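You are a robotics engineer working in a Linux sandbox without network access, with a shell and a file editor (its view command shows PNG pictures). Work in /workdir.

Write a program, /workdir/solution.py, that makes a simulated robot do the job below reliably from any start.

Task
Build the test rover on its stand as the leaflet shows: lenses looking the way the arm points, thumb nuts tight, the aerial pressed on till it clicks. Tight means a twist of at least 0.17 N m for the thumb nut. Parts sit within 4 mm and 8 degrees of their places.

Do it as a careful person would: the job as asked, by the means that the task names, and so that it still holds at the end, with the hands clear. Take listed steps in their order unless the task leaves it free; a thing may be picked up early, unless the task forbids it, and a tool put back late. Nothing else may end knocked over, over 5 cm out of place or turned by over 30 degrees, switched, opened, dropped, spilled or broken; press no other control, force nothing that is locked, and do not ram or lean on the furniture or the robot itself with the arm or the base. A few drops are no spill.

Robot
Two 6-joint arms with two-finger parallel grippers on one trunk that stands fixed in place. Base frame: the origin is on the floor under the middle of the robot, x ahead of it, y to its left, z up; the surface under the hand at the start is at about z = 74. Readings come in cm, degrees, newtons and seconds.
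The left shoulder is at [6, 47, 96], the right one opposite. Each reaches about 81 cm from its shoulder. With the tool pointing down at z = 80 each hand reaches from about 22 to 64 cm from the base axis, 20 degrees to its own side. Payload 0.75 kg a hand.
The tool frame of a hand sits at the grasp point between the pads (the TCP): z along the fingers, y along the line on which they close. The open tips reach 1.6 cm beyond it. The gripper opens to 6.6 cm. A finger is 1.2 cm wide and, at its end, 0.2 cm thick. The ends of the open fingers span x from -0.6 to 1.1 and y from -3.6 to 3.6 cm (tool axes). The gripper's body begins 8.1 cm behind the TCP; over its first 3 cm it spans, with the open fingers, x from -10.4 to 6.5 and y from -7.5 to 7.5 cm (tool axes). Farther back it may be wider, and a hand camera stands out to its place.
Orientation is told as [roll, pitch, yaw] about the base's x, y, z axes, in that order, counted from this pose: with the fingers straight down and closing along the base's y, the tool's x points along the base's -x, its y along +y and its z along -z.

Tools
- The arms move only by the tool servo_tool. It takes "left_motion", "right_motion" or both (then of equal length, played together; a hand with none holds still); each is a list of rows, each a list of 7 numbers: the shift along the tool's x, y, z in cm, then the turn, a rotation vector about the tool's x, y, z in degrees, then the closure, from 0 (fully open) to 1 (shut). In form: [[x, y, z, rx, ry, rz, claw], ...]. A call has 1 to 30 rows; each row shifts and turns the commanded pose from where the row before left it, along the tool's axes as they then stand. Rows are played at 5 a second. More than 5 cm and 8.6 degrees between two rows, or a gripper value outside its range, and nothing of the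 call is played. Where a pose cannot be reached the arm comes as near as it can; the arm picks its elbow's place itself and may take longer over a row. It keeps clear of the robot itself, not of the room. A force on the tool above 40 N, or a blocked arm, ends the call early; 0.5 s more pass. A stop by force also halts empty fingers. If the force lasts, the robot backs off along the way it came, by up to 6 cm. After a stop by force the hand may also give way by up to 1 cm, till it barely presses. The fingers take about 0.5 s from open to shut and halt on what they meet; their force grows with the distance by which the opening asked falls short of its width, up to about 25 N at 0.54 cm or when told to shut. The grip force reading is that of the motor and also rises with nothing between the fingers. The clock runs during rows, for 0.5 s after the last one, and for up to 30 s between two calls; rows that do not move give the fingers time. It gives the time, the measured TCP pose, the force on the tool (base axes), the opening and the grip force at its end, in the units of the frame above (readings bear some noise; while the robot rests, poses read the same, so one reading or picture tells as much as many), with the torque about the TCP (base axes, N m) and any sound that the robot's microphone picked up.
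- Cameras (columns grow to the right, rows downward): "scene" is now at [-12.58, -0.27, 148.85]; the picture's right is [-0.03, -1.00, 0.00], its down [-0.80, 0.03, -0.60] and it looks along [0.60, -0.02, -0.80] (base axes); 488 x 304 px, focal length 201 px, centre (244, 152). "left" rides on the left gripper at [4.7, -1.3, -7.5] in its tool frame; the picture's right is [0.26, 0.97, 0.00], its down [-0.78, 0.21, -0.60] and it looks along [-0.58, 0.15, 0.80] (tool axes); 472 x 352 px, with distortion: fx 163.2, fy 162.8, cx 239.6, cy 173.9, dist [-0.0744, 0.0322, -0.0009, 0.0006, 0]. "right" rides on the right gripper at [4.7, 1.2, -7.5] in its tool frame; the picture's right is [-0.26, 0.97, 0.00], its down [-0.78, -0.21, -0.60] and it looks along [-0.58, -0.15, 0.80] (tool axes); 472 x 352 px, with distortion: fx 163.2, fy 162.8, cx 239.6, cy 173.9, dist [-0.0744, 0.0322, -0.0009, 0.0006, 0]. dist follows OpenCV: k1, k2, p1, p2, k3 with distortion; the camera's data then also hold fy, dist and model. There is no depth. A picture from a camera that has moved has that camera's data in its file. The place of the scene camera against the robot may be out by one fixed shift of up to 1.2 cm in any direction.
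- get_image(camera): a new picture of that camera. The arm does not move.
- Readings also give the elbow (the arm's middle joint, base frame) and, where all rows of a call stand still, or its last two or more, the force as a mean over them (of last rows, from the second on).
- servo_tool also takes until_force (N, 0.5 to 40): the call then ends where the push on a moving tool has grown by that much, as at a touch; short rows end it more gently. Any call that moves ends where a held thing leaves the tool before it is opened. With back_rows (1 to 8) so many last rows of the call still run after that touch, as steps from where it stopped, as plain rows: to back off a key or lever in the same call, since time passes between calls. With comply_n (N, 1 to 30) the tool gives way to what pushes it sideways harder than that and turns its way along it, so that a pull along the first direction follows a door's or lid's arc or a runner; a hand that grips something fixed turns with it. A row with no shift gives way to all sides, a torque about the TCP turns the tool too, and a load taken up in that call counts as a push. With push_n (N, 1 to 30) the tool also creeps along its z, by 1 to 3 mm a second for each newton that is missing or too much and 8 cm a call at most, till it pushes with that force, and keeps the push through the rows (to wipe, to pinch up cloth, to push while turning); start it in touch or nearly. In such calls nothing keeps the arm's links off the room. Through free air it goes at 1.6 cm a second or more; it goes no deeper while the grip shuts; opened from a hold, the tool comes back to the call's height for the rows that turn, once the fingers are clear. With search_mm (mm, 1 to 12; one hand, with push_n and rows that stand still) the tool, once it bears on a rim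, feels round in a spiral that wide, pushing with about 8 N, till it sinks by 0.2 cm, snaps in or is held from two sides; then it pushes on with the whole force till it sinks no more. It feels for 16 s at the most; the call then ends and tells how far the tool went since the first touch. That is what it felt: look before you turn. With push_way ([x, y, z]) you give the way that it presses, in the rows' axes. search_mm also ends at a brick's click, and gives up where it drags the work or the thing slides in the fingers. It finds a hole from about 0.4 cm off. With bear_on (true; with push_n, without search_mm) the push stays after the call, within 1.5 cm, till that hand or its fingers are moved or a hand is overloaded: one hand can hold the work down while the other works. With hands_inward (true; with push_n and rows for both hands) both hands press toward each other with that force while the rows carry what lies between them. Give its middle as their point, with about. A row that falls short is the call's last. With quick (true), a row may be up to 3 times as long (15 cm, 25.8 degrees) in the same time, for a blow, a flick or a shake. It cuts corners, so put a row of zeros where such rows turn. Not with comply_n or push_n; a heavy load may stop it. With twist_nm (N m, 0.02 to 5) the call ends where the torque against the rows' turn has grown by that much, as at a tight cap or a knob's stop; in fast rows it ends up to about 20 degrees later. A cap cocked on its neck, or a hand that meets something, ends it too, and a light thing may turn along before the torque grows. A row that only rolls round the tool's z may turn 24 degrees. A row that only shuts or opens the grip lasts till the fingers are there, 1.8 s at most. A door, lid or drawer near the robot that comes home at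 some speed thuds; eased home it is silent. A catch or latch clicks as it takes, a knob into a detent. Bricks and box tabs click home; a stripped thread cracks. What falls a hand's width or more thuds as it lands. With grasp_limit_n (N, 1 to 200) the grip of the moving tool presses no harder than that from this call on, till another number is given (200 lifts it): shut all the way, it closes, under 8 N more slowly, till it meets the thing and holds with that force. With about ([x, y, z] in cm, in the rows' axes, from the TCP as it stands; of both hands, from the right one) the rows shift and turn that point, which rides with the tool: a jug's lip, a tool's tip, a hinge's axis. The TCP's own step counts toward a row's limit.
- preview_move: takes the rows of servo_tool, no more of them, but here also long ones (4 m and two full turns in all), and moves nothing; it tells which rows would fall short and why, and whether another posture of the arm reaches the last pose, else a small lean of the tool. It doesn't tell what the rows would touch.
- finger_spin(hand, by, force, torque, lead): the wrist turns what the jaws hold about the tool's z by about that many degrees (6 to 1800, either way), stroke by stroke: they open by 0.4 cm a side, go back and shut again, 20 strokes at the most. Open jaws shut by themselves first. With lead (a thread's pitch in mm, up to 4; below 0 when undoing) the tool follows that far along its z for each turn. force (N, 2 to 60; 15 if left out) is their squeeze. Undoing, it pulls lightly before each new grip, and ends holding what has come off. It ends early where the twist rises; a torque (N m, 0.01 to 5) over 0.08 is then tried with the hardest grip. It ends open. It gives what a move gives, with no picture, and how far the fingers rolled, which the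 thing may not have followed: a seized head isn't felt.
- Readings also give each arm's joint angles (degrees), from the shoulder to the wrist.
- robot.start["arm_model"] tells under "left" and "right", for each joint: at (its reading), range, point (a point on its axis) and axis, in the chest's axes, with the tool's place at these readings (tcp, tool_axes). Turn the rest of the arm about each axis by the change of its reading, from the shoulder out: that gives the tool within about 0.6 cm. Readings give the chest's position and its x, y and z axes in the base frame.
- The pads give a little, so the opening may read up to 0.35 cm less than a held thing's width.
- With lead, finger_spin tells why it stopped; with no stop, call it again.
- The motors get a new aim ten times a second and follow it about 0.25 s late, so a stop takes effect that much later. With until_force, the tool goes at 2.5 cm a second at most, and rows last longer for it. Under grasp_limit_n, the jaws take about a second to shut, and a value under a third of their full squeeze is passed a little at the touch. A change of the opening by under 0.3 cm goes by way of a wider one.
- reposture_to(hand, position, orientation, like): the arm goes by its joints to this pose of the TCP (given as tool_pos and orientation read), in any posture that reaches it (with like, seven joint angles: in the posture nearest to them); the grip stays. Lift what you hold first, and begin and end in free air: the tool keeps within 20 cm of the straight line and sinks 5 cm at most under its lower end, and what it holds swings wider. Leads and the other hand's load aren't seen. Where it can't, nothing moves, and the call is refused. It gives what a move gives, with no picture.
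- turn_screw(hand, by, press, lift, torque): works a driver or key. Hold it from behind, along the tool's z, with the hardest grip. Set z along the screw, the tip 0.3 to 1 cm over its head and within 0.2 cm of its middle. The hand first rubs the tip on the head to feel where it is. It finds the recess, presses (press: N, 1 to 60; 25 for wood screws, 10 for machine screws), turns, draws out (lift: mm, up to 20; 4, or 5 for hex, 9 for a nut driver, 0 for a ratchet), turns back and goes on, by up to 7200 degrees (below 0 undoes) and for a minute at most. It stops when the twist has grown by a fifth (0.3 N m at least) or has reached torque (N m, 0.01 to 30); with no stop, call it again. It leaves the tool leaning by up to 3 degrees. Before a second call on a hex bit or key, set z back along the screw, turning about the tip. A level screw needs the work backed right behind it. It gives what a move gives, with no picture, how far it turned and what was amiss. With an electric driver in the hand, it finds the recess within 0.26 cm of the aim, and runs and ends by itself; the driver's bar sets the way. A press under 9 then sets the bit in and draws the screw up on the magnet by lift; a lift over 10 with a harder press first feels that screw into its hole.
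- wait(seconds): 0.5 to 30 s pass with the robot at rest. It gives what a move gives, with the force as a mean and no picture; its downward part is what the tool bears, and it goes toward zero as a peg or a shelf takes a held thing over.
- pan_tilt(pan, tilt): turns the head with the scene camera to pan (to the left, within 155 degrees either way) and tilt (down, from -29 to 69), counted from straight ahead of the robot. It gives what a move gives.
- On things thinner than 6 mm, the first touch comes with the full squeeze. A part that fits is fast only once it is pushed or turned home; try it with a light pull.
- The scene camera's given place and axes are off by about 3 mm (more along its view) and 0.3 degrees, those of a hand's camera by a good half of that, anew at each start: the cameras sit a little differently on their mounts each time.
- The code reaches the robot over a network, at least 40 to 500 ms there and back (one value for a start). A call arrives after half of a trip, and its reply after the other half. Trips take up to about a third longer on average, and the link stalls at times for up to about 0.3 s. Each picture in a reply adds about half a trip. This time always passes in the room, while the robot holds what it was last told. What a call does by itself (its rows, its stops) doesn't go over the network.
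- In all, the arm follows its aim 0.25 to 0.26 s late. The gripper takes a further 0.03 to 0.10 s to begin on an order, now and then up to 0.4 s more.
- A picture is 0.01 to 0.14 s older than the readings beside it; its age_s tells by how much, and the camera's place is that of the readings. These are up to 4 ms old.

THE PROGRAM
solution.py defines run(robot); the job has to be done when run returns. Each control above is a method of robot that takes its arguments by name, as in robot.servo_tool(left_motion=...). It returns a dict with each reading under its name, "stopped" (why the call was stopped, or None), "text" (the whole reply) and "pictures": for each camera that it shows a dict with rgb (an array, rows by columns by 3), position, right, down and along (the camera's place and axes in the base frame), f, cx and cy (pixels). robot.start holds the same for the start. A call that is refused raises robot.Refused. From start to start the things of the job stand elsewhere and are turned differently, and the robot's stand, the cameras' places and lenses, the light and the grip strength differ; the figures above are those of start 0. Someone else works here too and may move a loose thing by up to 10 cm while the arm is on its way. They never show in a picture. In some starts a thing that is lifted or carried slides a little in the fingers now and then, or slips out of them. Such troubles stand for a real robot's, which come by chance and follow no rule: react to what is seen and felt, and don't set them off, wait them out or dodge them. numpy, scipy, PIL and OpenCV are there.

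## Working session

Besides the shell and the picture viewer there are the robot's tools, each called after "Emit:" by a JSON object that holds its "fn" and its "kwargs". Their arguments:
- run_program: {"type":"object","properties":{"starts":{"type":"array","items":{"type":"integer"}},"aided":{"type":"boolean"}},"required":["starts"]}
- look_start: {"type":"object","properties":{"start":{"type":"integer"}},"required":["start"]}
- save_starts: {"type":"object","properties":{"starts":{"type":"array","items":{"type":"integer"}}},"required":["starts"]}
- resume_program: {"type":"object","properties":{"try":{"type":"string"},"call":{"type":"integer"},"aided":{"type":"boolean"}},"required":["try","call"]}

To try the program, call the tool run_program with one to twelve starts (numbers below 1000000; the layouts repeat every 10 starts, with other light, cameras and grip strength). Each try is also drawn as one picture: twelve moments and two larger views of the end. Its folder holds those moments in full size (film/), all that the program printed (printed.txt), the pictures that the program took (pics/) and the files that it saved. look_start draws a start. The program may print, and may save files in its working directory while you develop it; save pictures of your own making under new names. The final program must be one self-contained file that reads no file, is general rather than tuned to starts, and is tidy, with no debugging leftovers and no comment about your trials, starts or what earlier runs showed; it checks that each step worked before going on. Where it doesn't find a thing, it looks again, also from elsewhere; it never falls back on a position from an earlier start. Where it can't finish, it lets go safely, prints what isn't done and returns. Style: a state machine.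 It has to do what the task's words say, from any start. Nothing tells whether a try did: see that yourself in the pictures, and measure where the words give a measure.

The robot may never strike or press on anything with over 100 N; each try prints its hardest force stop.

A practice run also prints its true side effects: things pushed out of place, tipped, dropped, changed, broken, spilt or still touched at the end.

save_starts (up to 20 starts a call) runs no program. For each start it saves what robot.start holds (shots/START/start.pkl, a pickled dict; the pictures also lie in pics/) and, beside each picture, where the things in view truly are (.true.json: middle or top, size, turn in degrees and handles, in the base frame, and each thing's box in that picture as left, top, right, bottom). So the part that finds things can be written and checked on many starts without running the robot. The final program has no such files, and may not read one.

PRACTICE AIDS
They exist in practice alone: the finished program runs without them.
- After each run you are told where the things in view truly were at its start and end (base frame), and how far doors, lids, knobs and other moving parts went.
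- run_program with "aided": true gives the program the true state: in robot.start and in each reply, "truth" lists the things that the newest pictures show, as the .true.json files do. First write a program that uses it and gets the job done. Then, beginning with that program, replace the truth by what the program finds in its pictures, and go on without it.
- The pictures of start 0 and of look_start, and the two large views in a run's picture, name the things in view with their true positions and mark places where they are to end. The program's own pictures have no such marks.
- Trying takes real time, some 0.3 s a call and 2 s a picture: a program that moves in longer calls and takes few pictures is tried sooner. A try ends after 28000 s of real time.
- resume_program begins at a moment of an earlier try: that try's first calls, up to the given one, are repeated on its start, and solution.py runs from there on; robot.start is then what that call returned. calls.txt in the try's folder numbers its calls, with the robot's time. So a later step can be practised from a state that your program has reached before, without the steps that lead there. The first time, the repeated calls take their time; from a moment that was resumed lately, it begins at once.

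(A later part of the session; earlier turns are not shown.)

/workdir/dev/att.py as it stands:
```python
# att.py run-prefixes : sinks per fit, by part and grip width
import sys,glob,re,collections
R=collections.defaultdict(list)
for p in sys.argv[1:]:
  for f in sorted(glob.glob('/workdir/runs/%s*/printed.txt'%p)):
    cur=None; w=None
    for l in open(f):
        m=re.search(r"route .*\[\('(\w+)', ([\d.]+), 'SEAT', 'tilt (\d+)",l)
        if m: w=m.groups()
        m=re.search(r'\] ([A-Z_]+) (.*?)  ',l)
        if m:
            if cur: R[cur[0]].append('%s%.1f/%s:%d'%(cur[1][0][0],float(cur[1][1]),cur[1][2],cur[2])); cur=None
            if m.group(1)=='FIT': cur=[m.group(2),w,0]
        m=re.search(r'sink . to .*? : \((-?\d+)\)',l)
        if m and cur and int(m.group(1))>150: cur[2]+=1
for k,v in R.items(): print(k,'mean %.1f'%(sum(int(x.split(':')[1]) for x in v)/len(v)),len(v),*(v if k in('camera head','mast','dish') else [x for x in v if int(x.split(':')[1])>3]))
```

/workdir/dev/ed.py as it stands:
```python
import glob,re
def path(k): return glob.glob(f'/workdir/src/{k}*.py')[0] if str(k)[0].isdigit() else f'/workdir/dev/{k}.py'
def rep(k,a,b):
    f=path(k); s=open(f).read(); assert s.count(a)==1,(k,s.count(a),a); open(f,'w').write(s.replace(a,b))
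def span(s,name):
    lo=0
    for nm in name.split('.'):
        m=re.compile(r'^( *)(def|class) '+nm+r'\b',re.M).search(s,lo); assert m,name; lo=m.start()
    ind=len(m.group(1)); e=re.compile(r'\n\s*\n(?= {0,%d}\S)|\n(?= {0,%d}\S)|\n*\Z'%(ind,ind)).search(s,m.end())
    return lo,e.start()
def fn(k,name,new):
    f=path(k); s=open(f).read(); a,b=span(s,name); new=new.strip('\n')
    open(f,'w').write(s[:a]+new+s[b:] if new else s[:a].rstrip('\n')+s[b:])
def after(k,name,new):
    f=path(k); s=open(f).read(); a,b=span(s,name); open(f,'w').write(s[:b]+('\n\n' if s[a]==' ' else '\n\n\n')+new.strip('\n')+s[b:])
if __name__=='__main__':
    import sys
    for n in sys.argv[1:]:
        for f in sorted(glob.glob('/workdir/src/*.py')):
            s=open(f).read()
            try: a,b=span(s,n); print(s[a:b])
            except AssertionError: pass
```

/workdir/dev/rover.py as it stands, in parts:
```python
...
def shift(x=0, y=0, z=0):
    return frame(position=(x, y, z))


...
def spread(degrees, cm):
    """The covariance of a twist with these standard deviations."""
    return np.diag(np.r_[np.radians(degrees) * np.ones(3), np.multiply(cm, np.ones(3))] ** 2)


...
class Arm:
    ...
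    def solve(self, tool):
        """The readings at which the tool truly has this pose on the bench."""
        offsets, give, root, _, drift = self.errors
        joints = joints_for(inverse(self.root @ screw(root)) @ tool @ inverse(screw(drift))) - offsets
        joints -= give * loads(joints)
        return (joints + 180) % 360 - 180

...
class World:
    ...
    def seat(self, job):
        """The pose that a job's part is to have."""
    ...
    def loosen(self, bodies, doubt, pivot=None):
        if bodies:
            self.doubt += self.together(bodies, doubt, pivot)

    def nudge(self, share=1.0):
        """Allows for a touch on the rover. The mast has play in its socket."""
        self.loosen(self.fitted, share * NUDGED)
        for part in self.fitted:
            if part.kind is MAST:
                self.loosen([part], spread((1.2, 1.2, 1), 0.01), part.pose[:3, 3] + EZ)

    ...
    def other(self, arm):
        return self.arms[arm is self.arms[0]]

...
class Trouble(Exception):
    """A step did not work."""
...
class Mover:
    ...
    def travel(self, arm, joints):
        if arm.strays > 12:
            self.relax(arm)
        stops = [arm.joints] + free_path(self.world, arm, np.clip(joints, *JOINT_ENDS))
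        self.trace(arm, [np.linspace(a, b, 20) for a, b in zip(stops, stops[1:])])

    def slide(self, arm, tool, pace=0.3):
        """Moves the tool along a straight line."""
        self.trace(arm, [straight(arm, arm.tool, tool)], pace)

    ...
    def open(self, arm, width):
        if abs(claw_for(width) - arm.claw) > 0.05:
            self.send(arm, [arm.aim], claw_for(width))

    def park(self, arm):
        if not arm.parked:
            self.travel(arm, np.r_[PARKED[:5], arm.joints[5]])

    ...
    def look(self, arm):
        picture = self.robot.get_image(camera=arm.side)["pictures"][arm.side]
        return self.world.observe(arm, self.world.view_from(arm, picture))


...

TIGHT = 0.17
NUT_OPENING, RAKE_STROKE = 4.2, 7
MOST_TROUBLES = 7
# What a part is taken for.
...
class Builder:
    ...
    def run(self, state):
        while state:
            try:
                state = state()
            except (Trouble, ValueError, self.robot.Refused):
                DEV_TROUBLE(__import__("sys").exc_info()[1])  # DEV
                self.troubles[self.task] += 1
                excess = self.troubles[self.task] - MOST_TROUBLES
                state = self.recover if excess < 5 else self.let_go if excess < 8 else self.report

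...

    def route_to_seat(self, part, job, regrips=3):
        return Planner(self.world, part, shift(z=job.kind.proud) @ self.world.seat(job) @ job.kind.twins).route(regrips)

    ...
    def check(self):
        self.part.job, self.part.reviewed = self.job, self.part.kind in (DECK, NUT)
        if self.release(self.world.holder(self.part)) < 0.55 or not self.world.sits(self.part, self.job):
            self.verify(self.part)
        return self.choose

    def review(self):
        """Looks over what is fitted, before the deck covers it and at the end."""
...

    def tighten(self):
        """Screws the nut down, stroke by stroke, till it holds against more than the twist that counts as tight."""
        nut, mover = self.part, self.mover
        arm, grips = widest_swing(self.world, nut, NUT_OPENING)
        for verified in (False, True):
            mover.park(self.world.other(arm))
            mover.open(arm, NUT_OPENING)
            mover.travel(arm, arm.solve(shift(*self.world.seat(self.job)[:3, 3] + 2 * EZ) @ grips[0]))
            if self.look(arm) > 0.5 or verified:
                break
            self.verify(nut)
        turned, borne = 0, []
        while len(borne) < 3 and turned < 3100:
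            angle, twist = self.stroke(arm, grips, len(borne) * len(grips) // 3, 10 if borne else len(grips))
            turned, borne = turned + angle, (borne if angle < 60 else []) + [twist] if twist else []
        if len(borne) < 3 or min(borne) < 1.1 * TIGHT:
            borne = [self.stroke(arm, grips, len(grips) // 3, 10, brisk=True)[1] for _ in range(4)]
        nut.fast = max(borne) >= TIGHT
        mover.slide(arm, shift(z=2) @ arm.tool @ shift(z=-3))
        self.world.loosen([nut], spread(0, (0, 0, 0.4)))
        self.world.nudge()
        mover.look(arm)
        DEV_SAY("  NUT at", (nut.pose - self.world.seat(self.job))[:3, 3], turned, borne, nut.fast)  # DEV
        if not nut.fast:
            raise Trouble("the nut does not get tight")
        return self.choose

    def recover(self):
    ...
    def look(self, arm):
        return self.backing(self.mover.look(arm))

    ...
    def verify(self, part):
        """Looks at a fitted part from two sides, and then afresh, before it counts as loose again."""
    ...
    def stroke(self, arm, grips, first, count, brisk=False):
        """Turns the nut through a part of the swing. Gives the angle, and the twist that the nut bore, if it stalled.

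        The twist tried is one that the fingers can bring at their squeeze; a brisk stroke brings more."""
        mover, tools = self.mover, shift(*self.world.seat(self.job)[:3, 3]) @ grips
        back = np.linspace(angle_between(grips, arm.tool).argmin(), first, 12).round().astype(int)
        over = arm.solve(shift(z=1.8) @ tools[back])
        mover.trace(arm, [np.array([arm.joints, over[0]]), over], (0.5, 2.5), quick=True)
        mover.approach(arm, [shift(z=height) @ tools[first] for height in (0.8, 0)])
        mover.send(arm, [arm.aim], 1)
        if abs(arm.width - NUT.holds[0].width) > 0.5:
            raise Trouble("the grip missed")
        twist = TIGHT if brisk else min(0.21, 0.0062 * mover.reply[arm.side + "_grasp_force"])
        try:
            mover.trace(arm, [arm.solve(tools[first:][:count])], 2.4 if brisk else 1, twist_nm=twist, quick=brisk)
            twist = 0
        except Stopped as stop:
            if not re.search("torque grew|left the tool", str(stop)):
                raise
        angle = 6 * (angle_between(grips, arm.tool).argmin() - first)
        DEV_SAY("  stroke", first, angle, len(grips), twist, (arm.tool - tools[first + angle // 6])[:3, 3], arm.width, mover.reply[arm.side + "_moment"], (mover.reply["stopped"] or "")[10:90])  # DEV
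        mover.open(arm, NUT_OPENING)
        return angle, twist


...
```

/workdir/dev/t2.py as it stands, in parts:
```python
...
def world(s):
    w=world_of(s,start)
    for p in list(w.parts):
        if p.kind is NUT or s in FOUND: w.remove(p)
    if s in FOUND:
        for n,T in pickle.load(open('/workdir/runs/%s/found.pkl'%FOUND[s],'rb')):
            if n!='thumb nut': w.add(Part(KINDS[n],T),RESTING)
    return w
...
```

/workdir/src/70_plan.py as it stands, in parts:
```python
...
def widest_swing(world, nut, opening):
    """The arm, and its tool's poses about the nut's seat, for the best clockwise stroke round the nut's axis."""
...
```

```bash
cd /workdir/dev; ./l2 047s201 920 950 'sink|approach' | cut -c1-170; ./l2 047s160 2368 2392 'sink|approach' | cut -c1-170; ./py att.py 047 2>&1 | cut -c1-220 | tail -12
```

```text
921 look 257 left .89 c.1 .02 .81/56 m[-.1 -.2 .2 .01 .02 .03] 
923 REFUSED [-69. 10.89 116.73 119.74 35.64 8.66] it found no way there; nothing moved
928 travel right [0 -25 100 0 100 -24] dq [.05 -.16 .12 -.11 -.05 -.19]
929 look 258 left .90 c.2 .12 .92/23 m[.5 .5 .2 -0. .11 -.15] 
929 PLAN deck (0, 0)
929 route 23.7 (2.9s) [('left', .36, 'AIR', 'tilt 95'), ('right', 2.65, 'SEAT', 'tilt 60')]
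929 HAND_OVER deck (0, 0)
929 TROUBLE no free path in ['hand_over', 'travel', 'free_path']
929 RECOVER deck (0, 0)
930 look 259 left .90 c.1 .04 .90/21 m[.1 .2 -.1 -.02 .01 -.04] 
930 PLAN deck (0, 0)
930 route 24.3 (2.6s) [('left', .36, 'AIR', 'tilt 95'), ('right', 2.65, 'SEAT', 'tilt 60')]
930 HAND_OVER deck (0, 0)
930 TROUBLE no free path in ['hand_over', 'travel', 'free_path']
930 RECOVER deck (0, 0)
931 look 260 left .89 c.1 .03 .91/20 m[-0. -.1 -0. -.01 .02 .01] 
931 PLAN deck (0, 0)
931 route 24.3 (2.5s) [('left', .36, 'AIR', 'tilt 95'), ('right', 2.65, 'SEAT', 'tilt 60')]
931 HAND_OVER deck (0, 0)
933 travel left [-30 43 95 -114 75 -139] dq [-.1 .19 .4 .03 -.21 .19]
934 look 261 left .88 c.1 .07 .00/0 m[.1 -.2 .3 .1 -.01 -.05] 
936 travel right [29 46 54 55 85 95] dq [.03 -.17 .07 .06 -.15 -.34]
937 look 262 right .91 c.1 .08 .95/179 m[-0. .2 -.1 .09 -.01 .03] 
940 look 263 right .91 c.0 .04 .91/228 m[0. 0. 0. .04 .01 .01] 
947 travel left [0 -25 100 0 100 -136] dq [.14 -.46 .22 -.2 .15 -.25]
948 look 264 right .90 c.1 .05 .87/200 m[.1 .4 .4 .12 -.1 .02] 
948 PLAN deck (0, 0)
948 route 41.6 (2.0s) [('right', 2.77, 'AIR', 'tilt 60'), ('left', .35, 'AIR', 'tilt 95'), ('right', 2.65, 'SEAT', 'tilt 60')]
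948 HAND_OVER deck (0, 0)
949 travel right [35 47 56 55 78 95] dq [-.11 .58 -.06 -.14 .01 -.32]
950 look 265 right .90 c.1 .04 .87/200 m[.1 0. -0. .03 -0. -.01] 
2368 look 539 right .93 c.0 .02 .95/560 m[.1 -.1 0. .01 .01 .01] 
2369 look 540 left .90 c.0 .01 .91/445 m[-.1 .2 -.1 -.03 -0. -.03] 
2374 look 541 right .94 c.1 .04 .94/566 m[-.4 .2 .1 .05 -.01 .05] 
2375 look 542 left .89 c.0 .03 .89/420 m[-0. .1 -.1 -.03 -.02 -.01] 
2375 CHECK solar wing (0, -5.38)
2377 TROUBLE the arm fell short in ['check', 'release', 'park', 'travel', 'trace', 'send', 'call']
2377 RECOVER solar wing (0, -5.38)
2379 CHOOSE solar wing (0, -5.38)
2379 INSPECT dish (-4.5, 3.02)
2381 travel left [0 -25 100 0 100 120] dq [-.07 .19 .24 -.06 .01 .06]
2382 travel right [45 13 101 -2 72 56] dq [.11 -.02 -.09 -.06 .05 .56]
2384 look 543 right .84 c.3 .08
2385 travel right [27 42 65 17 107 19] dq [.08 -.28 .1 -.08 .18 .19]
2386 look 544 right .83 c.3 .11
2386 admit dish [-23.8 -4.1 1.3] .97 up 1.00
2386 PLAN dish (-4.5, 3.02)
2386 route 2.6 (0.1s) [('right', 5.0, 'SEAT', 'tilt 30')]
2386 PICK dish (-4.5, 3.02)
2387 travel right [62 32 93 -28 77 -44] dq [-.1 .16 -.24 -.1 .32 -.11]
2388 look 545 right .79 c.5 .08 1.00/121 m[-.7 -.5 -.2 .03 0. .14] 
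2391 look 546 right .80 c.1 .02 1.00/118 m[-.2 -.3 -.3 .01 -.02 .02] 
chassis mean 1.0 8
wheel leg mean 2.1 53 r2.1/32:6 r2.1/46:12 r2.1/45:5 r2.1/37:12 l2.1/22:5 r2.1/23:4 l2.1/39:4
computer mean 1.1 8
battery mean 1.1 9
coring arm mean 1.2 8
deck mean 1.0 8
thumb nut mean 1.8 16 r2.4/29:5
solar wing mean 2.0 16 r2.9/22:7
dish mean 2.4 8 r4.6/29:8 l4.5/44:1 r4.6/45:1 l4.5/32:1 r4.6/16:1 r4.5/31:2 r4.6/46:3 r4.5/30:2
red aerial mean 1.6 9 l1.5/16:4
mast mean 2.4 8 r1.3/59:6 l1.2/46:2 r1.6/31:2 l1.2/38:1 r1.3/30:4 r1.2/30:2 l1.3/37:1 r1.3/29:1
camera head mean 2.0 8 r5.3/23:3 l5.3/52:2 r3.5/17:1 r5.3/14:1 r5.3/23:4 r5.3/24:1 l5.3/53:1 r5.3/15:3
```

```bash
cd /workdir/dev; cp -r ../src ../src_047; cat > e_.py <<'E'
from ed import *
rep('80','MOST_TROUBLES = 7','MOST_TROUBLES = 10')
rep('80','''            except (Trouble, ValueError, self.robot.Refused):
                DEV_TROUBLE(__import__("sys").exc_info()[1])  # DEV
''','''            except (Trouble, ValueError, self.robot.Refused) as trouble:
                DEV_TROUBLE(trouble)  # DEV
                self.tell(f"{state.__name__} failed, {trouble}")
''')
rep('80','''    def route_to_seat(self''','''    def tell(self, news):
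        now = (self.mover.reply or self.robot.start)["time"]
        print(f"{now:.0f} s, {self.part.name if self.part else 'rover'}: {news}")

    def route_to_seat(self''')
rep('80','''            self.verify(self.part)
        return self.choose
''','''            self.verify(self.part)
        self.tell("fitted")
        return self.choose
''')
rep('80','''        if len(borne) < 3 or min(borne) < 1.1 * TIGHT:
            borne = [self.stroke(arm, grips, len(grips) // 3, 10, brisk=True)[1] for _ in range(4)]
        nut.fast = max(borne) >= TIGHT
''','''        at_limit = len(borne) == 3 and nut.stalled
        nut.stalled = len(borne) == 3
        if not nut.stalled or min(borne) < 1.1 * TIGHT:
            borne = borne * nut.stalled + [self.stroke(arm, grips, len(grips) // 3, 10, brisk=True)[1] for _ in range(5)]
        nut.fast = max(borne) >= TIGHT or at_limit
''')
rep('80','''            raise Trouble("the nut does not get tight")
''','''            raise Trouble("the nut does not get tight")
        self.tell("tight" if max(borne) >= TIGHT else f"the fingers slip on it; only {max(borne):.2f} N m is proven")
''')
rep('80','''        The twist tried is one that the fingers can bring at their squeeze; a brisk stroke brings more."""''','''        A plain stroke tries a twist that the fingers can bring at their squeeze, a brisk one that which counts as tight.
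        """''')
E
./py e_.py; cat ../src/55_parts.py ../src/60_world.py
```

```text
# ---------------------------------------------------------------- the parts and the leaflet's steps

# A place where two fingers can hold a part: its middle, the line of closing, its width and a cost.
Hold = namedtuple("Hold", "point line width cost")
PAD = shift(-0.3, 0, 0)
PLAY = 1.1
# The cost of a hold with the very tips, for where there is no room for any other.
LAST_RESORT = 5.5


def across(line, width, points, cost=0):
    return [Hold(np.array(point, float), line, width, cost) for point in points]


def around(width, points, cost=0, step=15, slant=0):
    lines = (turn(EZ, np.arange(0, 360 if slant else 180, step)) @ turn(EY, slant))[:, :3, 0]
    return [hold for line in lines for hold in across(line, width, points, cost)]


class Kind:
    """A kind of part: how it can be held, the turn that leaves it the same, and how deep it goes in.

    It may stand safely on the mat, have holders, or stay proud of its place till it is driven home.
    """

    def __init__(self, name, solids, holds, same_after, depth, stands=False, homes=(), proud=0):
        self.name, self.shape, self.holds = name, Shape(solids), holds
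        self.twins, self.round = turn(EZ, np.arange(0, 360, same_after)), same_after < 90
        self.thinnest = min(hold.width for hold in holds)
        self.depth, self.stands, self.homes, self.proud = depth, stands, list(homes), proud

    def at_home(self, pose):
        return any(norm((home - pose)[:3, 3]) < 0.5 and pose[2, 2] > 0.99 for home in self.homes)

    @cached_property
    def grips(self):
        """Poses of the tool in the part's frame, with the widths and costs of these grips."""
        poses, widths, costs, alone = [], [], [], [Body(self.name, self.shape, np.eye(4))]

        def touches(tools, width):
            balls = hand_balls(width)
            return clearance(alone, carry(tools, balls[:, :3]), balls[:, 3] * 1.1, 0.5) < 0.05

        for hold, (depth, cost) in itertools.product(self.holds, ((0.2, 0), (0.7, 0.5), (1.2, 1.5))):
            if hold.cost == LAST_RESORT and depth < 1:
                continue
            tilts = np.arange(0, 360, 7.5 if len(self.holds) <= 12 or hold.cost in (0, LAST_RESORT) else 15)
            closing = frame(position=hold.point) @ inverse(upright(hold.line)) @ turn(EX, (90, -90))
            tools = (closing[:, None] @ turn(EY, tilts) @ PAD @ shift(z=-depth)).reshape(-1, 4, 4)
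            tools = tools[~touches(tools, hold.width + 0.4)]
            errors = frame(position=[(0.45, 0, 0.2), (-0.35, 0, 0.2)])[:, None]
            tight = touches(tools @ errors, hold.width + 0.4).any(0) | touches(tools, hold.width + PLAY + 0.4)
            poses += list(tools)
            widths += [hold.width] * len(tools)
            costs += list(hold.cost + cost + 3 * tight)
        return np.array(poses), np.array(widths), np.array(costs, float)


class Part(Body):
    def __init__(self, kind, pose):
        super().__init__(kind.name, kind.shape, pose)
        self.kind, self.job, self.fast, self.shunned = kind, None, not kind.proud, []
        self.misses = self.moves = self.pushes = self.dead_ends = 0
        self.proven = self.reviewed = False


CHASSIS = Kind("chassis", chassis_model(),
               across(EY, 0.3, [(x, y * 4.85, 3.3) for x in (-2.6, 2.6) for y in SIDES])
               + across(EX, 0.3, [(x * 9.85, y * 2.7, 3.3) for x in SIDES for y in SIDES], 4), 360, 1.1, True)
LEG = Kind("wheel leg", leg_model(),
           around(2.15, [(0, -3.9, 1.1)]) + across(EY, 2.15, [(0, -3.9, 1.55)], 2.5) + across(EZ, 2.7, [(0, -4.1, 0.5)], 2)
           + across(EY, 2.7, [(1.6 * x, -3.9, 1.6 * z - 4.8) for x, z, _ in turn(EZ, range(0, 360, 45))[:, :3, 0]], 3),
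           360, 2.0, homes=[shift(4 + 0.8 * x, y, 8.27) @ turn(EZ, 90 * x) for x in SIDES for y in (24, 32, 40)])
BATTERY = Kind("battery", battery_model(),
               across(EY, 3.6, [(0, 0, 1.9)]) + across(EY, 3.6, [(x * 1.9, 0, 2.3) for x in (-1, 0, 1)], 1.5)
               + across(EZ, 2.9, [(x * 1.9, 0, 1.43) for x in (-1, 0, 1)], 2), 180, 0.7, True)
COMPUTER = Kind("computer", computer_model(),
                across(EY, 4.2, [(0, 0, 1.5)]) + across(EX, 5.2, [(0, 0, 1.5)], 1)
                + across(EY, 4.2, [(x * 1.5, 0, 1.9) for x in (-1, 0, 1)], 1.5) + across(EX, 5.2, [(0, 0, 1.9)], 2)
                + across(EZ, 2.9, [(0, 0, 1.43)], 2), 180, 0.7, True)
CORER = Kind("coring arm", arm_model(),
             around(1.8, [(0, -2.1, 1.2)]) + around(1.8, [(0, -6, 1)], 3, 30)
             + across(EZ, 2.85, [(0, -2.1, 0.83)], 1) + across(EX, 1.3, [(0, -0.3, 0.3)], 4)
             + across(EZ, 0.93, [(0, -4.07, 1.28)], 1) + across(EY, 0.96, [(0, 0, -1.45)], 2)
             + across(EZ, 2.44, [(0, 0, -0.69)], 4) + across(EY, 5.66, [(0, -4.05, 1.5)], 3), 360, 1.9,
             homes=shift(-17, -14, 3.14) @ turn(EZ, range(0, 360, 90)))
DECK = Kind("deck", deck_model(),
            across(EX, 2.65, [(0, 0, 1.4)]) + across(EY, 2.3, [(0, 0, 1.4)])
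            + across(EZ, 0.35, [(x * 3.6, y * 5.7, 0.19) for x in SIDES for y in SIDES], 6), 360, 1.9, True)
NUT = Kind("thumb nut", nut_model(), around(2.45, [(0, 0, 1.2)]) + around(2.45, [(0, 0, 1.45)], 2)
           + around(2.5, [(0, 0, 1.45)], LAST_RESORT, slant=15) + across(EZ, 1.8, [(0, 0, 0.9)], 5),
           30, 0.95, True, proud=0.46)
WING = Kind("solar wing", wing_model(),
            across(EX, 3, [(0, 0, 0.9)]) + across(EY, 2.1, [(0, 0, 1.1)], 1)
            + across(EZ, 0.2, [(x * 5.1, y, 0.36) for x in SIDES for y in (-2.3, -4)] + [(0, -6, 0.36)], 5),
            360, 1.4,
            homes=[shift(0.38 * x - 5.3, y, 1.65) @ turn(EZ, 90 * x) for x in SIDES for y in (-24.5, -39)])
MAST = Kind("mast", mast_model(),
            around(1.4, [(0, 0, 4.6)], 0, 30) + around(1.4, [(0, 0, 8.4)], 1, 30)
            + around(1.8, [(0, 0, 10.1)], 3, 45), 90, 1.75, homes=[shift(-17, 16)])
WHIP = Kind("red aerial", whip_model(),
            around(1.55, [(0, 0, 1.1)]) + around(0.4, [(0, 0, 4.5)], 6, 30), 30, 0.65, homes=[shift(-17, -8)], proud=0.25)
DISH = Kind("dish", dish_model(), around(1.35, [(0, 0, 2.5)]) + around(5, [(0, 0, 4.3)], 2, 30), 30, 1.3,
            homes=[shift(-17, -1)])
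HEAD = Kind("camera head", head_model(),
            across(EX, 2.8, [(0, 0, 2.7)], 1) + across(EY, 5.4, [(0, 0, 2.3)])
            + across(EX, 3.6, [(0.4, y * 1.7, 2.3) for y in SIDES], 4.5)
            + across(EZ, 2, [(0, y * 2, 2.26) for y in SIDES], 4), 360, 1.2, True)

# A part's place: the kind of part that it goes onto (none for the stand), and its pose on that.
Job = namedtuple("Job", "kind onto x y z yaw")
LEAFLET = [
    [Job(CHASSIS, None, *STAND_AT, 4.5, -90)],
    [Job(LEG, CHASSIS, x, y * 5.53, 3.88, 90 + 90 * y) for x in (-7.8, 0, 7.8) for y in SIDES],
    [Job(BATTERY, CHASSIS, -4, 0, 0.4, 0), Job(COMPUTER, CHASSIS, 3.8, 0, 0.4, 0)],
    [Job(CORER, CHASSIS, 10.53, 0, 3.88, 90)],
    [Job(DECK, CHASSIS, 0, 0, 4.49, 0)],
    [Job(NUT, CHASSIS, x * 8.6, 0, 4.87, 0) for x in SIDES],
    [Job(WING, DECK, 0, y * 5.38, 1.78, 90 + 90 * y) for y in SIDES],
    [Job(MAST, DECK, 4.68, -3, 0.4, 0), Job(WHIP, DECK, -4.5, -3.4, 0.4, 0), Job(DISH, DECK, -4.5, 3.02, 0.4, 0)],
    [Job(HEAD, MAST, 0, 0, 10.4, 0)]]


# ---------------------------------------------------------------- what the robot believes

RESTING = spread((0.4, 0.4, 2), (0.15, 0.15, 0.07))
PER_PICTURE = spread(0.15, 0.015)
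NUDGED = spread((0.3, 0.3, 0.7), (0.1, 0.1, 0.02))
SHOVED = spread((0.01, 0.01, 2), (0.6, 0.6, 0.01))


class World:
    """The poses of the parts and the errors of the arms, with their joint doubt (a Kalman filter)."""

    # What is tried where a picture fits badly: more doubt of the arm, a shove of the stand or of the mat; its price.
    SURPRISES = ((0, 0, 0, 0), (0.05, 0, 0, 0.06), (0, 1, 0, 0.07), (0, 0, 1, 0.12), (0.3, 0, 0, 0.14),
                 (0.02, 0, 6, 0.17), (1, 0, 0, 0.18))

    def __init__(self, arms, base):
        self.fixed = [Body(model.__name__, Shape(model()), np.eye(4))
                      for model in (table_model, stand_model, rack_model, holders_model)]
        self.stand, self.arms, self.parts, self.beyond = self.fixed[1], arms, [], []
        self.slots, self.doubt = {}, np.zeros((0, 0))
        self.place(base)
        self.restart(self.stand, SHOVED / 400)
        for arm in arms:
            self.restart(arm, arm.DOUBT)

    def place(self, base):
        """Takes this for the pose of the robot's base on the bench."""
        self.beyond = [Body("beyond", Shape([solid], 5), np.eye(4)) for solid in keep_out(base)]
        for arm in self.arms:
            arm.root = base @ arm.shoulder

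    def restart(self, thing, doubt):
        """Gives a thing a doubt that is not bound up with that of others."""
        if thing not in self.slots:
            self.slots[thing] = slice(len(self.doubt), len(self.doubt) + len(doubt))
            self.doubt = block_diag(self.doubt, doubt)
        slot = self.slots[thing]
        self.doubt[slot], self.doubt[:, slot] = 0, 0
        self.doubt[slot, slot] = doubt

    def add(self, part, doubt):
        self.parts.append(part)
        self.restart(part, doubt)

    def remove(self, part):
        gone = self.slots.pop(part)
        self.parts.remove(part)
        self.doubt = np.delete(np.delete(self.doubt, gone, 0), gone, 1)
        for thing, slot in self.slots.items():
            if slot.start > gone.start:
                self.slots[thing] = slice(slot.start - 6, slot.stop - 6)

    def lacks(self, kind):
        return sum(job.kind is kind for step in LEAFLET for job in step) - sum(part.kind is kind for part in self.parts)

    @property
    def missing(self):
        return sum(map(len, LEAFLET)) - len(self.parts)

    @property
    def fitted(self):
        return sorted((part for part in self.parts if part.job), key=lambda part: part.kind is not CHASSIS)

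    @property
    def loose(self):
        return [part for part in self.parts if not part.job]

    def open_steps(self):
        done = [part.job for part in self.fitted if part.fast]
        return list(filter(None, ([job for job in step if job not in done] for step in LEAFLET)))

    def open_jobs(self, kind=None):
        return [job for step in self.open_steps() for job in step if kind in (None, job.kind)]

    def seat(self, job):
        """The pose that a job's part is to have."""
        if job is None:
            return self.stand.pose
        under = next((other for step in LEAFLET for other in step if other.kind is job.onto), None)
        base = self.seat(under)
        for poses in (part.pose @ part.kind.twins for part in self.fitted if part.job == under):
            base = poses[angle_between(poses, base).argmin()]
        return base @ shift(job.x, job.y, job.z) @ turn(EZ, job.yaw)

    def nearest_seat(self, job, pose):
        seats = self.seat(job) @ job.kind.twins
        if job.kind.round:
            local = inverse(seats[0]) @ pose
            return seats[0] @ turn(EZ, np.degrees(np.arctan2(local[1, 0], local[0, 0])))
        return seats[angle_between(seats, pose).argmin()]

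    def sits(self, part, job):
        seat = self.nearest_seat(job, part.pose)
        off = (part.pose - seat)[:3, 3]
        off[2] -= np.clip(off[2], -0.2, 0 if part.fast and part.kind is NUT else part.kind.proud)
        return norm(off) < 0.3 and angle_between(part.pose, seat) < 6.5

    def ghost(self, job):
        return Part(job.kind, self.seat(job))

    def ghosts_before(self, kind):
        """What has yet to go onto the rover before it is this kind's turn."""
        steps = itertools.takewhile(lambda step: all(job.kind is not kind for job in step), self.open_steps())
        return [self.ghost(job) for step in steps for job in step]

    def together(self, bodies, doubt, pivot=None):
        """The joint doubt that comes of one motion of all these bodies or arms."""
        gearing, pivot = np.zeros((len(self.doubt), 6)), bodies[0].centre if pivot is None else pivot
        for body in bodies:
            rows = gearing[self.slots[body]]
            rows, centre = (rows[12:18], body.root[:3, 3]) if body in self.arms else (rows, body.centre)
            rows[:], rows[3:, :3] = np.eye(6), skew(pivot - centre)
        return gearing @ doubt @ gearing.T

    def loosen(self, bodies, doubt, pivot=None):
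        if bodies:
            self.doubt += self.together(bodies, doubt, pivot)

    def nudge(self, share=1.0):
        """Allows for a touch on the rover. The mast has play in its socket."""
        self.loosen(self.fitted, share * NUDGED)
        for part in self.fitted:
            if part.kind is MAST:
                self.loosen([part], spread((1.2, 1.2, 1), 0.01), part.pose[:3, 3] + EZ)

    def holder(self, part):
        return next((arm for arm in self.arms if part and arm.part is part), None)

    def other(self, arm):
        return self.arms[arm is self.arms[0]]

    def obstacles(self, *without):
        return self.fixed + self.beyond + [part for part in self.parts if part not in without]

    def room(self, arm, joints, enough, other_at=None):
        """The least gap round an arm and its load, for each set of joint angles."""
        other, (centres, radii) = self.other(arm), arm.balls(joints, True)
        others, sizes = other.balls(other.joints if other_at is None else other_at)
        sizes += other_at is not None
        gaps = clearance(self.obstacles(arm.part), centres, radii, enough)
        for n in np.flatnonzero(cdist(centres[:, 0], others).min(1) < 35):
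            gaps[n] = min(gaps[n], (cdist(centres[n], others) - sizes - radii[:, None]).min())
        return gaps

    def follow_hands(self):
        for arm in self.arms:
            if arm.part:
                arm.part.pose = arm.tool @ inverse(arm.grip)

    def forget_drift(self, arm):
        kept = np.exp(-0.02 - abs(arm.joints - arm.seen_at).max() / 60)
        slot = slice(self.slots[arm].stop - 6, self.slots[arm].stop)
        arm.errors[-1] *= kept
        self.doubt[slot] *= kept
        self.doubt[:, slot] *= kept
        self.doubt[slot, slot] += (1 - kept ** 2) * arm.DRIFT
        arm.seen_at = arm.joints

    def view_from(self, arm, picture):
        arm.read_picture(picture)
        for each in self.arms:
            self.forget_drift(each)
        self.follow_hands()
        _, tool, camera = arm.frames(arm.joints)
        view, other = View(picture, camera), self.other(arm)
        view.hide_balls(*other.balls(other.joints))
        view.hide_fingers(inverse(tool) @ camera, arm.width)
        return view

    def observe(self, arm, view):
        """Learns from a hand's picture. Gives its contour, or None where it fits nowhere."""
        first = Contour(view, self.fixed + self.parts, (), 1, 6)
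        parts = [body for body, count in zip(first.bodies, np.bincount(first.owner)) if count > 8 and body in self.slots]
        gearing = np.zeros((6 + 6 * len(parts), len(self.doubt)))
        gearing[:6, self.slots[arm]] = arm.sway(2, view.centre)
        for rows, part in zip(gearing[6:].reshape(-1, 6, len(self.doubt)), parts):
            holder = self.holder(part)
            rows[:, self.slots[part]] = np.kron(np.eye(2), holder.tool[:3, :3] if holder else np.eye(3))
            if holder:
                rows[:, self.slots[holder]] = holder.sway(1, part.centre)
        tries = []
        for extra, stand, mat, price in self.SURPRISES:
            doubt = (self.doubt + self.together([self.stand] + self.fitted, stand * SHOVED)
                     + self.together(self.arms, mat * SHOVED, np.zeros(3)))
            doubt[self.slots[arm], self.slots[arm]] += extra * arm.DOUBT
            before = gearing @ doubt @ gearing.T + np.kron(np.eye(1 + len(parts)), PER_PICTURE)
            fit = Fit([view] + parts, before)
            contour = fit.run(first)
            tries.append((contour.backing()[0] - price, view.pose, doubt, before, fit, contour))
            fit.undo()
            if tries[-1][0] > 0.65 - price / 3:
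                break
        backing, pose, doubt, before, fit, contour = max(tries, key=lambda found: found[0])
        if backing < 0.48:
            return tries[0][-1] if tries[0][0] > 0.4 else None
        gain = doubt @ gearing.T @ fit.stiffness
        doubt -= gain @ (before - fit.doubt) @ gain.T
        view.pose, self.doubt = pose, (doubt + doubt.T) / 2
        self.correct(gain @ fit.twists)
        for part in parts:
            backing, count = contour.backing(part)
            if count > 20 and part is not self.stand:
                part.misses = part.misses + (backing < 0.35) if backing < 0.55 else 0
        return contour

    def correct(self, change):
        for part in [self.stand] + self.parts:
            holder, twist = self.holder(part), change[self.slots[part]]
            if holder:
                holder.grip = holder.grip @ inverse(screw(twist, carry(inverse(holder.grip), part.shape.middle)))
            else:
                part.pose = screw(twist, part.centre) @ part.pose
        for arm in self.arms:
            arm.errors += change[self.slots[arm]].reshape(5, 6)
        self.follow_hands()
```

```bash
cd /workdir/dev; cat > e_.py <<'E'
from ed import *
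rep('55','self.misses = self.moves = self.pushes = self.dead_ends = 0','self.misses = self.moves = self.pushes = self.dead_ends = self.stalls = 0')
fn('80','Builder.tighten','''    def tighten(self):
        """Screws the nut down, stroke by stroke, till it holds against the twist that counts as tight."""
        nut, mover = self.part, self.mover
        arm, grips = widest_swing(self.world, nut, NUT_OPENING)
        for verified in (False, True):
            mover.park(self.world.other(arm))
            mover.open(arm, NUT_OPENING)
            mover.travel(arm, arm.solve(shift(*self.world.seat(self.job)[:3, 3] + 2 * EZ) @ grips[0]))
            if self.look(arm) > 0.5 or verified:
                break
            self.verify(nut)
        twist = self.run_down(arm, grips)
        nut.stalls += twist > 0
        for _ in range(5 if twist < 1.1 * TIGHT else 0):
            twist = max(twist, self.stroke(arm, grips, len(grips) // 3, 10, brisk=True)[1])
        nut.fast = twist >= TIGHT or nut.stalls > 2
        mover.slide(arm, shift(z=2) @ arm.tool @ shift(z=-3))
        self.world.loosen([nut], spread(0, (0, 0, 0.4)))
        self.world.nudge()
        mover.look(arm)
        DEV_SAY("  NUT at", (nut.pose - self.world.seat(self.job))[:3, 3], twist, nut.fast)  # DEV
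        if not nut.fast:
            raise Trouble("the nut does not get tight")
        self.tell(f"holds {twist:.2f} N m" + ("" if twist >= TIGHT else ", then the fingers slip: it may not be tight"))
        return self.choose
''')
after('80','Builder.verify','''    def run_down(self, arm, grips):
        """Turns the nut till it stalls in each third of the swing. Gives the twist that it has borne, or 0."""
        turned, borne = 0, []
        while len(borne) < 3:
            if turned > LONGEST_THREAD:
                return 0
            angle, twist = self.stroke(arm, grips, len(borne) * len(grips) // 3, 10 if borne else len(grips))
            turned, borne = turned + angle, borne + [twist] if twist else []
        return min(borne)
''')
rep('80','TIGHT = 0.17\n','TIGHT, LONGEST_THREAD = 0.17, 3100\n')
E
./py e_.py; ./py ed.py Builder.run_down; cat ../src/70_plan.py
```

```text
    def run_down(self, arm, grips):
        """Turns the nut till it stalls in each third of the swing. Gives the twist that it has borne, or 0."""
        turned, borne = 0, []
        while len(borne) < 3:
            if turned > LONGEST_THREAD:
                return 0
            angle, twist = self.stroke(arm, grips, len(borne) * len(grips) // 3, 10 if borne else len(grips))
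            turned, borne = turned + angle, borne + [twist] if twist else []
        return min(borne)


# ---------------------------------------------------------------- planning

STAND_OFF, HOVER = 6, 2.2
HERE, SEAT, REST, AIR = range(4)
Station = namedtuple("Station", "role pose cost")
# One hand takes the part with this grip and opening, and brings it to the station.
Stage = namedtuple("Stage", "arm grip width station")


class Trouble(Exception):
    """A step did not work."""


def lift_for(world, part, pose):
    """How far a part has to go up from a pose till it is clear of all else."""
    heights = np.arange(max(part.kind.depth + HOVER, 3), 9)
    points = carry(frame(position=np.outer(heights, EZ)) @ pose, part.shape.hull)
    return heights[(clearance(world.obstacles(part), points, 0, 1.5) - 0.1 * heights).argmax()]


def hand_gaps(bodies, tools, widths, enough=1):
    centres = hand_balls(0)[:, :3] + np.multiply.outer(widths, (hand_balls(1) - hand_balls(0))[:, :3])
    return clearance(bodies, carry(tools, centres), hand_balls(0)[:, 3], enough)


def crowding(gaps, least=0.05):
    return np.where(gaps > least, 4 * np.clip(1 - gaps, 0, 1) ** 3 + 100 * np.maximum(-gaps, 0), np.inf)


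def resting_poses(world, part, least, ghosts=(), lying=False):
    """Poses in which a part can be left on the mat with at least this much room round it."""
    shape, poses, (beds, chances) = part.shape, [], part.shape.beds
    holder = world.holder(part)
    up = -holder.grip[:3, 2] if holder else part.pose[2, :3]
    bed = np.eye(4) if part.kind.stands and not lying else beds[(beds[:, 2, :3] @ up + 2 * chances).argmax()]
    beds = turn(EZ, np.arange(0, 360 / len(part.kind.twins) if bed[2, 2] == 1 else 360, 45)) @ shift(*-carry(bed, shape.middle)[:2]) @ bed
    bodies = world.obstacles(part)[1:] + list(ghosts)
    for y, bed in itertools.product(range(-42, 43, 6), beds):
        spots = frame(position=[(x, y + d, 0) for x in range(-20, 10 if abs(y) > 26 else 3, 2) for d in (-2, 0, 2)]) @ bed
        points = carry(spots, shape.hull)
        room = clearance(bodies, np.concatenate([points, points + 3 * EZ], 1), 0, 5)
        room = np.minimum(room, 3 * np.minimum(points[..., :2] - MAT_SPAN[0], MAT_SPAN[1] - points[..., :2]).min((1, 2)))
        if room.max() > least:
            poses.append(spots[room.argmax()])
    return poses


def vacant(world, part, poses):
    """Those of the poses that no other loose part is near."""
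    others = [other for other in world.loose if other is not part]
    return [twin for pose in poses if clearance(others, carry(pose, part.shape.edges), 0, 1) > 0.5
            for twin in pose @ part.kind.twins]


class Planner:
    """Finds the cheapest way for a part to one of its seats, by way of other grips where need be.

    Between two grips the part stands on the mat or goes from hand to hand. Costs are first
    guessed from reach alone; those along the best way are then worked out, till it stays the best.
    """

    def __init__(self, world, part, seats=(), ghosts=()):
        self.world, self.part, self.holder = world, part, world.holder(part)
        self.bodies, self.ghosts, self.seats = world.obstacles(part), list(ghosts), len(seats)
        self.grips, self.widths, self.grip_costs = part.kind.grips
        for grip in part.shunned:
            unlike = angle_between(self.grips, grip) / 30 + norm(self.grips[:, :3, 3] - grip[:3, 3], axis=1) / 3
            self.grip_costs = self.grip_costs + 4 * np.exp(-unlike ** 2)
        if self.holder:
            self.grips = np.concatenate([self.grips, [self.holder.grip]])
            self.widths, self.grip_costs = np.r_[self.widths, self.holder.width], np.r_[self.grip_costs, np.inf]
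        self.stations, self.costs = [], np.zeros((0, 2, len(self.grips)), np.float32)
        self.checked, self.paired = set(), set()
        self.add([Station(HERE, part.pose, 0)] + [Station(SEAT, seat, 0) for seat in seats])

    def add(self, stations):
        self.stations += stations
        guesses = [[self.guess(arm, station) for arm in self.world.arms] for station in stations]
        self.costs = np.concatenate([self.costs, np.float32(guesses)])

    def guess(self, arm, station):
        tools, costs = station.pose @ self.grips, np.full(len(self.grips), np.inf)
        if station.role == AIR:
            fitting = tools[:, :3, 2] @ unit((self.world.other(arm).root - arm.root)[:3, 3]) > 0.45
            costs[fitting] = 0
        else:
            sight = unit(tools[:, :3, :3] @ arm.mount[:3, 3])[:, 2]
            fitting = (tools[:, 2, 2] < 0.1) & (sight > 0)
            costs[fitting] = (2 * (1 - sight ** 2) + 2 * (1 + tools[:, 2, 2]) + abs(tools[:, 2, 1]))[fitting]
        costs[fitting] += strain(arm.solve(tools[fitting]))
        return costs

    def check(self, index):
        """Works out the costs at a station, with the ways in and out and what stands round it."""
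        station = self.stations[index]
        bodies = self.bodies + (self.ghosts if station.role == SEAT or not self.seats else [])
        lift = 0 if station.role == AIR else lift_for(self.world, self.part, station.pose)
        for arm, costs in zip(self.world.arms, self.costs[index]):
            live = np.flatnonzero(np.isfinite(costs))
            tools, gaps = station.pose @ self.grips[live], np.ones(len(live))
            held = np.isinf(self.grip_costs[live])
            least, joints = np.where(held, -0.3, max(0.05 - 0.15 * self.part.dead_ends, -0.4)), arm.solve(tools)
            for back, up, play in ((0, 0, 0), (0, 0, 1), (STAND_OFF, 0, 1), (0, 1, 0), (2, 0, 1), (4, 0, 1), (0, 0.5, 0)):
                now = np.flatnonzero((gaps > least) & np.isfinite(costs[live]))
                moved = shift(z=up * lift) @ tools[now] @ shift(z=-back)
                openings = np.minimum(self.widths[live[now]] + play * PLAY, WIDE_OPEN)
                gaps[now] = np.minimum(gaps[now], hand_gaps(bodies, moved, openings))
                there = arm.solve(moved)
                swing = abs(there - joints[now]).max(1)
                costs[live[now]] += 0.26 * strain(there) + np.where(swing < 50, 0, np.inf)
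            costs[live] += crowding(gaps, least)
        self.checked.add(index)

    @cached_property
    def pairs(self):
        """The costs of two grips at once."""
        points, ways = np.float32(self.grips[:, :3, 3]), np.float32(self.grips[:, :3, 2])
        facing = ways @ ways.T
        return np.where((cdist(points, points) > 2.5) & (facing < 0.3), 1 + facing, np.float32(np.inf))

    def pair(self, giver):
        own = hand_balls(self.widths[giver] + PLAY)
        for taker in np.flatnonzero(np.isfinite(self.pairs[giver])):
            other = hand_balls(self.widths[taker] + PLAY)
            gaps = cdist(carry(self.grips[giver], own[:, :3]), carry(self.grips[taker], other[:, :3]))
            self.pairs[giver, taker] += crowding((gaps - own[:, 3:] - other[:, 3]).min() / 2.5, 0.3)
        self.paired.add(giver)

    def stopovers(self):
        shape, bodies = self.part.shape, self.bodies
        kind = self.part.kind
        seats = [self.world.seat(job) for job in self.world.open_steps()[0] if job.kind is kind]
        rests = (resting_poses(self.world, self.part, 1.5) if kind.stands
                 else vacant(self.world, self.part, kind.homes + (seats if len(seats) > 1 else [])))
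        stations = [Station(REST, pose, 5) for pose in rests]
        if self.part.pose[2, 2] < 0.7 or self.holder and self.holder.grip[2, 2] > -0.5:
            stations += [Station(REST, pose, 7) for pose in resting_poses(self.world, self.part, 2.5, lying=True)]
        if kind is NUT:
            return stations
        middle = (self.world.arms[0].root + self.world.arms[1].root)[:3, 3] / 2
        for ahead, height, yaw in ((30, 15, 0), (34, 16, 45), (38, 20, 22), (32, 23, 67)):
            for rotation in Rotation.create_group("O").as_matrix():
                pose = (shift(middle[0] + ahead, middle[1], height) @ turn(EZ, yaw) @ turn(EY, yaw / 2)
                        @ frame(rotation) @ shift(*-shape.middle))
                if clearance(bodies, carry(pose, shape.hull), 0, 3) > 2.5:
                    stations.append(Station(AIR, pose, 8 + height / 10))
        return stations

    def regrip(self, held):
        """From the costs of holding the part, those after a regrip, and where each comes from."""
        arrive, found = self.costs + held, []
        spots = np.unique(np.round(carry(self.grips, 0.7 * EZ) / 3), axis=0, return_inverse=True)[1]
        for index, station in enumerate(self.stations):
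            if station.role == REST:
                found.append((index, *np.unravel_index(arrive[index].argmin(), held.shape)))
            for side in (0, 1) if station.role == AIR else ():
                live = np.flatnonzero(np.isfinite(arrive[index, side]))
                live = live[np.argsort(arrive[index, side, live])]
                found += [(index, side, grip) for grip in live[np.sort(np.unique(spots[live], return_index=True)[1])[:4]]]
        after, origins = np.full_like(held, np.inf), np.zeros(held.shape + (3,), int)
        for index, side, grip in found:
            costs = self.costs[index] + (arrive[index, side, grip] + self.stations[index].cost)
            if self.stations[index].role == AIR:
                costs[side], costs[1 - side] = np.inf, costs[1 - side] + self.pairs[grip]
            better = costs < after
            after[better], origins[better] = costs[better], (index, side, grip)
        return after + np.float32(self.grip_costs), origins

    def cheapest(self, regrips):
        """The cost of the best way with so many regrips, and its stations, arms and grips."""
        while True:
            held, trail = self.costs[0] + np.float32(self.grip_costs), []
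            if self.holder:
                held[:], held[self.world.arms.index(self.holder), -1] = np.inf, 0
            for _ in range(regrips):
                held, origins = self.regrip(held)
                trail.append(origins)
            totals = self.costs[1:1 + self.seats] + held
            if np.isinf(totals).all():
                return np.inf, []
            way = [np.add(np.unravel_index(totals.argmin(), totals.shape), (1, 0, 0))]
            for origins in reversed(trail):
                way.insert(0, origins[tuple(way[0][1:])])
            stations = {index for index, _, _ in way} - self.checked
            givers = {grip for index, _, grip in way if self.stations[index].role == AIR} - self.paired
            if not stations and not givers:
                return totals.min(), way
            for index in stations:
                self.check(index)
            for giver in givers:
                self.pair(giver)

    def route(self, most=3):
        """The cost and the stages of the best way."""
        best = np.inf, []
        if not self.holder:
            self.check(0)
        for regrips in range(most + 1):
            if regrips == 1:
                self.add(self.stopovers())
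            best = min(best, self.cheapest(regrips), key=lambda found: found[0])
            if best[0] < 15 * (regrips + 1):
                break
        return best[0], [Stage(self.world.arms[side], self.grips[grip], self.widths[grip], self.stations[index])
                         for index, side, grip in best[1]]


def pick_cost(world, part, pose):
    """The cost of taking a part from a pose when its turn has come."""
    ghosts, planner = world.ghosts_before(part.kind), Planner(world, Part(part.kind, pose))
    gone = [other for other in world.loose if world.holder(other) or any(other.kind is ghost.kind for ghost in ghosts)]
    planner.bodies = world.obstacles(part, *gone) + ghosts
    planner.check(0)
    return (planner.costs[0] + planner.grip_costs).min()


def in_the_way(world, part):
    """Whether a loose part would hinder the steps before its own, or be shut in by them."""
    gap = clearance(world.ghosts_before(part.kind), carry(part.pose, part.shape.edges), 0, 6)
    return gap < 0.6 or gap < 6 and pick_cost(world, part, part.pose) > 11


def unsteady(world):
    """The legs that balance on the mat. A touch on it topples them; the one nearest its edge comes first."""
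    legs = [part for part in world.loose if part.kind is LEG and part.pose[2, 2] > 0.98 and part.pose[2, 3] > 7
            and not LEG.at_home(part.pose)]
    return sorted(legs, key=lambda leg: min(MAT_SPAN[1] - (leg.centre[0], abs(leg.centre[1]))))


def rake_line(world, nut):
    """A frame just behind a nut at the back of the stand. Its x leads to the nearest place that a hand gets at."""
    x, y, z = nut.centre
    places = [(np.clip(x, 9.5, 10) if z > 0.5 else x, y + side * far) for far in range(4, 32, 3) for side in SIDES]
    to_x, to_y = next((place for place in places if abs(place[1]) < 24
                       and pick_cost(world, nut, shift(place[0] - x, place[1] - y) @ nut.pose) < 8), (10, -22))
    return shift(x, y, max(z - 0.3, 0.3)) @ turn(EZ, np.degrees(np.arctan2(to_y - y, to_x - x))) @ shift(-2.8)


def free_path(world, arm, goal):
    """Joint angles by way of which an arm gets to the goal without touching anything."""
    def shortfall(stops):
        joints = np.vstack([np.linspace(a, b, 3 + int((abs(b - a) / (1.5, 1.5, 2, 4, 4, 8)).sum()))
                            for a, b in zip(stops, stops[1:])])
        gaps = world.room(arm, joints, 2.5)
        gone = np.r_[0, norm(np.diff(arm.balls(joints, True)[0], axis=0), axis=2).mean(1).cumsum()]
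        return (np.minimum(np.minimum(gaps[0] + 0.2 * gone, gaps[-1] + 0.2 * (gone[-1] - gone)), 2.5) - gaps).max()

    start, up = arm.joints, np.array([0, -1, -0.3, 0, 0, 0])
    ways = [[start, goal]] + [[start, start + a * up, goal + b * up, goal] for a, b in sorted(
        itertools.product((3, 7, 12, 20), repeat=2), key=sum)]
    ways += [[start] + [np.clip(end + RANDOM.uniform(0, 15) * up + RANDOM.normal(0, (5, 4, 8, 10, 12, 10)),
                                LOWEST, HIGHEST) for end in (start, goal)] + [goal] for _ in range(60)]
    shortfalls = []
    for way in ways:
        shortfalls.append(shortfall(way))
        if shortfalls[-1] < 0.3:
            break
    if min(shortfalls) > 1.8:
        raise Trouble("no free path")
    return ways[np.argmin(shortfalls)][1:]


def vantage(world, arm, point, distance, before=()):
    """Joint angles from which the hand's camera has a clear sight of a point, away from places before.

    The other arm is taken to make room, unless it holds something, which it may lower.
    """
    directions = unit(EZ + RANDOM.normal(0, (0.4, 0.4, 0), (120, 3)) * RANDOM.choice((1, 3), (120, 1)))
    eyes, rays = point + distance * directions, point + directions[:, None] * np.c_[3:int(distance)]
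    other = world.other(arm)
    postures = [other.joints, other.solve(shift(z=-3.5) @ other.tool)] if other.part else [PARKED]
    others, sizes = other.balls(postures[0])
    hidden = ((clearance(world.obstacles(arm.part, other.part), rays, 0, 1) < 0.5)
              | [(cdist(ray, others) - sizes).min() < 1 for ray in rays])
    costs = 9 * hidden + sum(7 * np.exp(-norm(eyes - eye, axis=1) / 14) for eye in before) + 5 * (1 - directions[:, 2])
    cameras = np.array([shift(*eye) @ inverse(upright(direction)) for eye, direction in zip(eyes, directions)])
    tools = cameras[:, None] @ turn(EZ, range(0, 360, 20)) @ turn(EX, 158) @ inverse(arm.mount)
    joints = arm.solve(tools)
    costs = (costs[:, None] + strain(joints) + abs(joints - arm.joints).max(-1) / 60 + 3 * tools[..., 0, 1] ** 2
             + np.where((tools[..., 2, 3] > min(0.55 * distance, distance - 11.5)) & (strain(joints) < 3), 0, np.inf)).ravel()
    margin = 2.5 if arm.part else 2.8 + (WIDE_OPEN - arm.width) / 2
    for goal in joints.reshape(-1, 6)[np.argsort(costs)[:np.isfinite(costs).sum()]]:
        if all(world.room(arm, goal[None], 7, joints)[0] > margin for joints in postures):
            return goal
    return None


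def widest_swing(world, nut, opening):
    """The arm, and its tool's poses about the nut's seat, for the best clockwise stroke round the nut's axis."""
    found = []
    for arm, tilt in itertools.product(world.arms, range(-60, 61, 10)):
        height = 0.3 + 0.85 * np.cos(np.radians(tilt)) + 0.7 * abs(np.sin(np.radians(tilt)))
        grips = shift(z=height) @ turn(EZ, -np.arange(0, 720, 6)) @ turn(EY, 180 + tilt) @ PAD @ shift(z=-0.8)
        tools = shift(*world.seat(nut.job)[:3, 3]) @ grips
        joints, elbows = arm.solve(tools), arm.solve(shift(z=2) @ tools)[:, 2]
        good = ((strain(joints) < 4) & (elbows > 36) & (abs(np.gradient(joints, axis=0)).max(1) < 16)
                & (hand_gaps(world.obstacles(nut), shift(z=0.35) @ tools, opening) > 0.25))
        ends = np.flatnonzero(np.diff(np.r_[0, good, 0])).reshape(-1, 2)
        found += [(min(last - first, 40) - abs(tilt) / 8, arm, grips[first:last][:46]) for first, last in ends]
    merit, arm, grips = max(found, key=lambda swing: swing[0], default=(0, None, ()))
    if len(grips) < 5:
        raise Trouble("no room to turn the nut")
    return arm, grips
```

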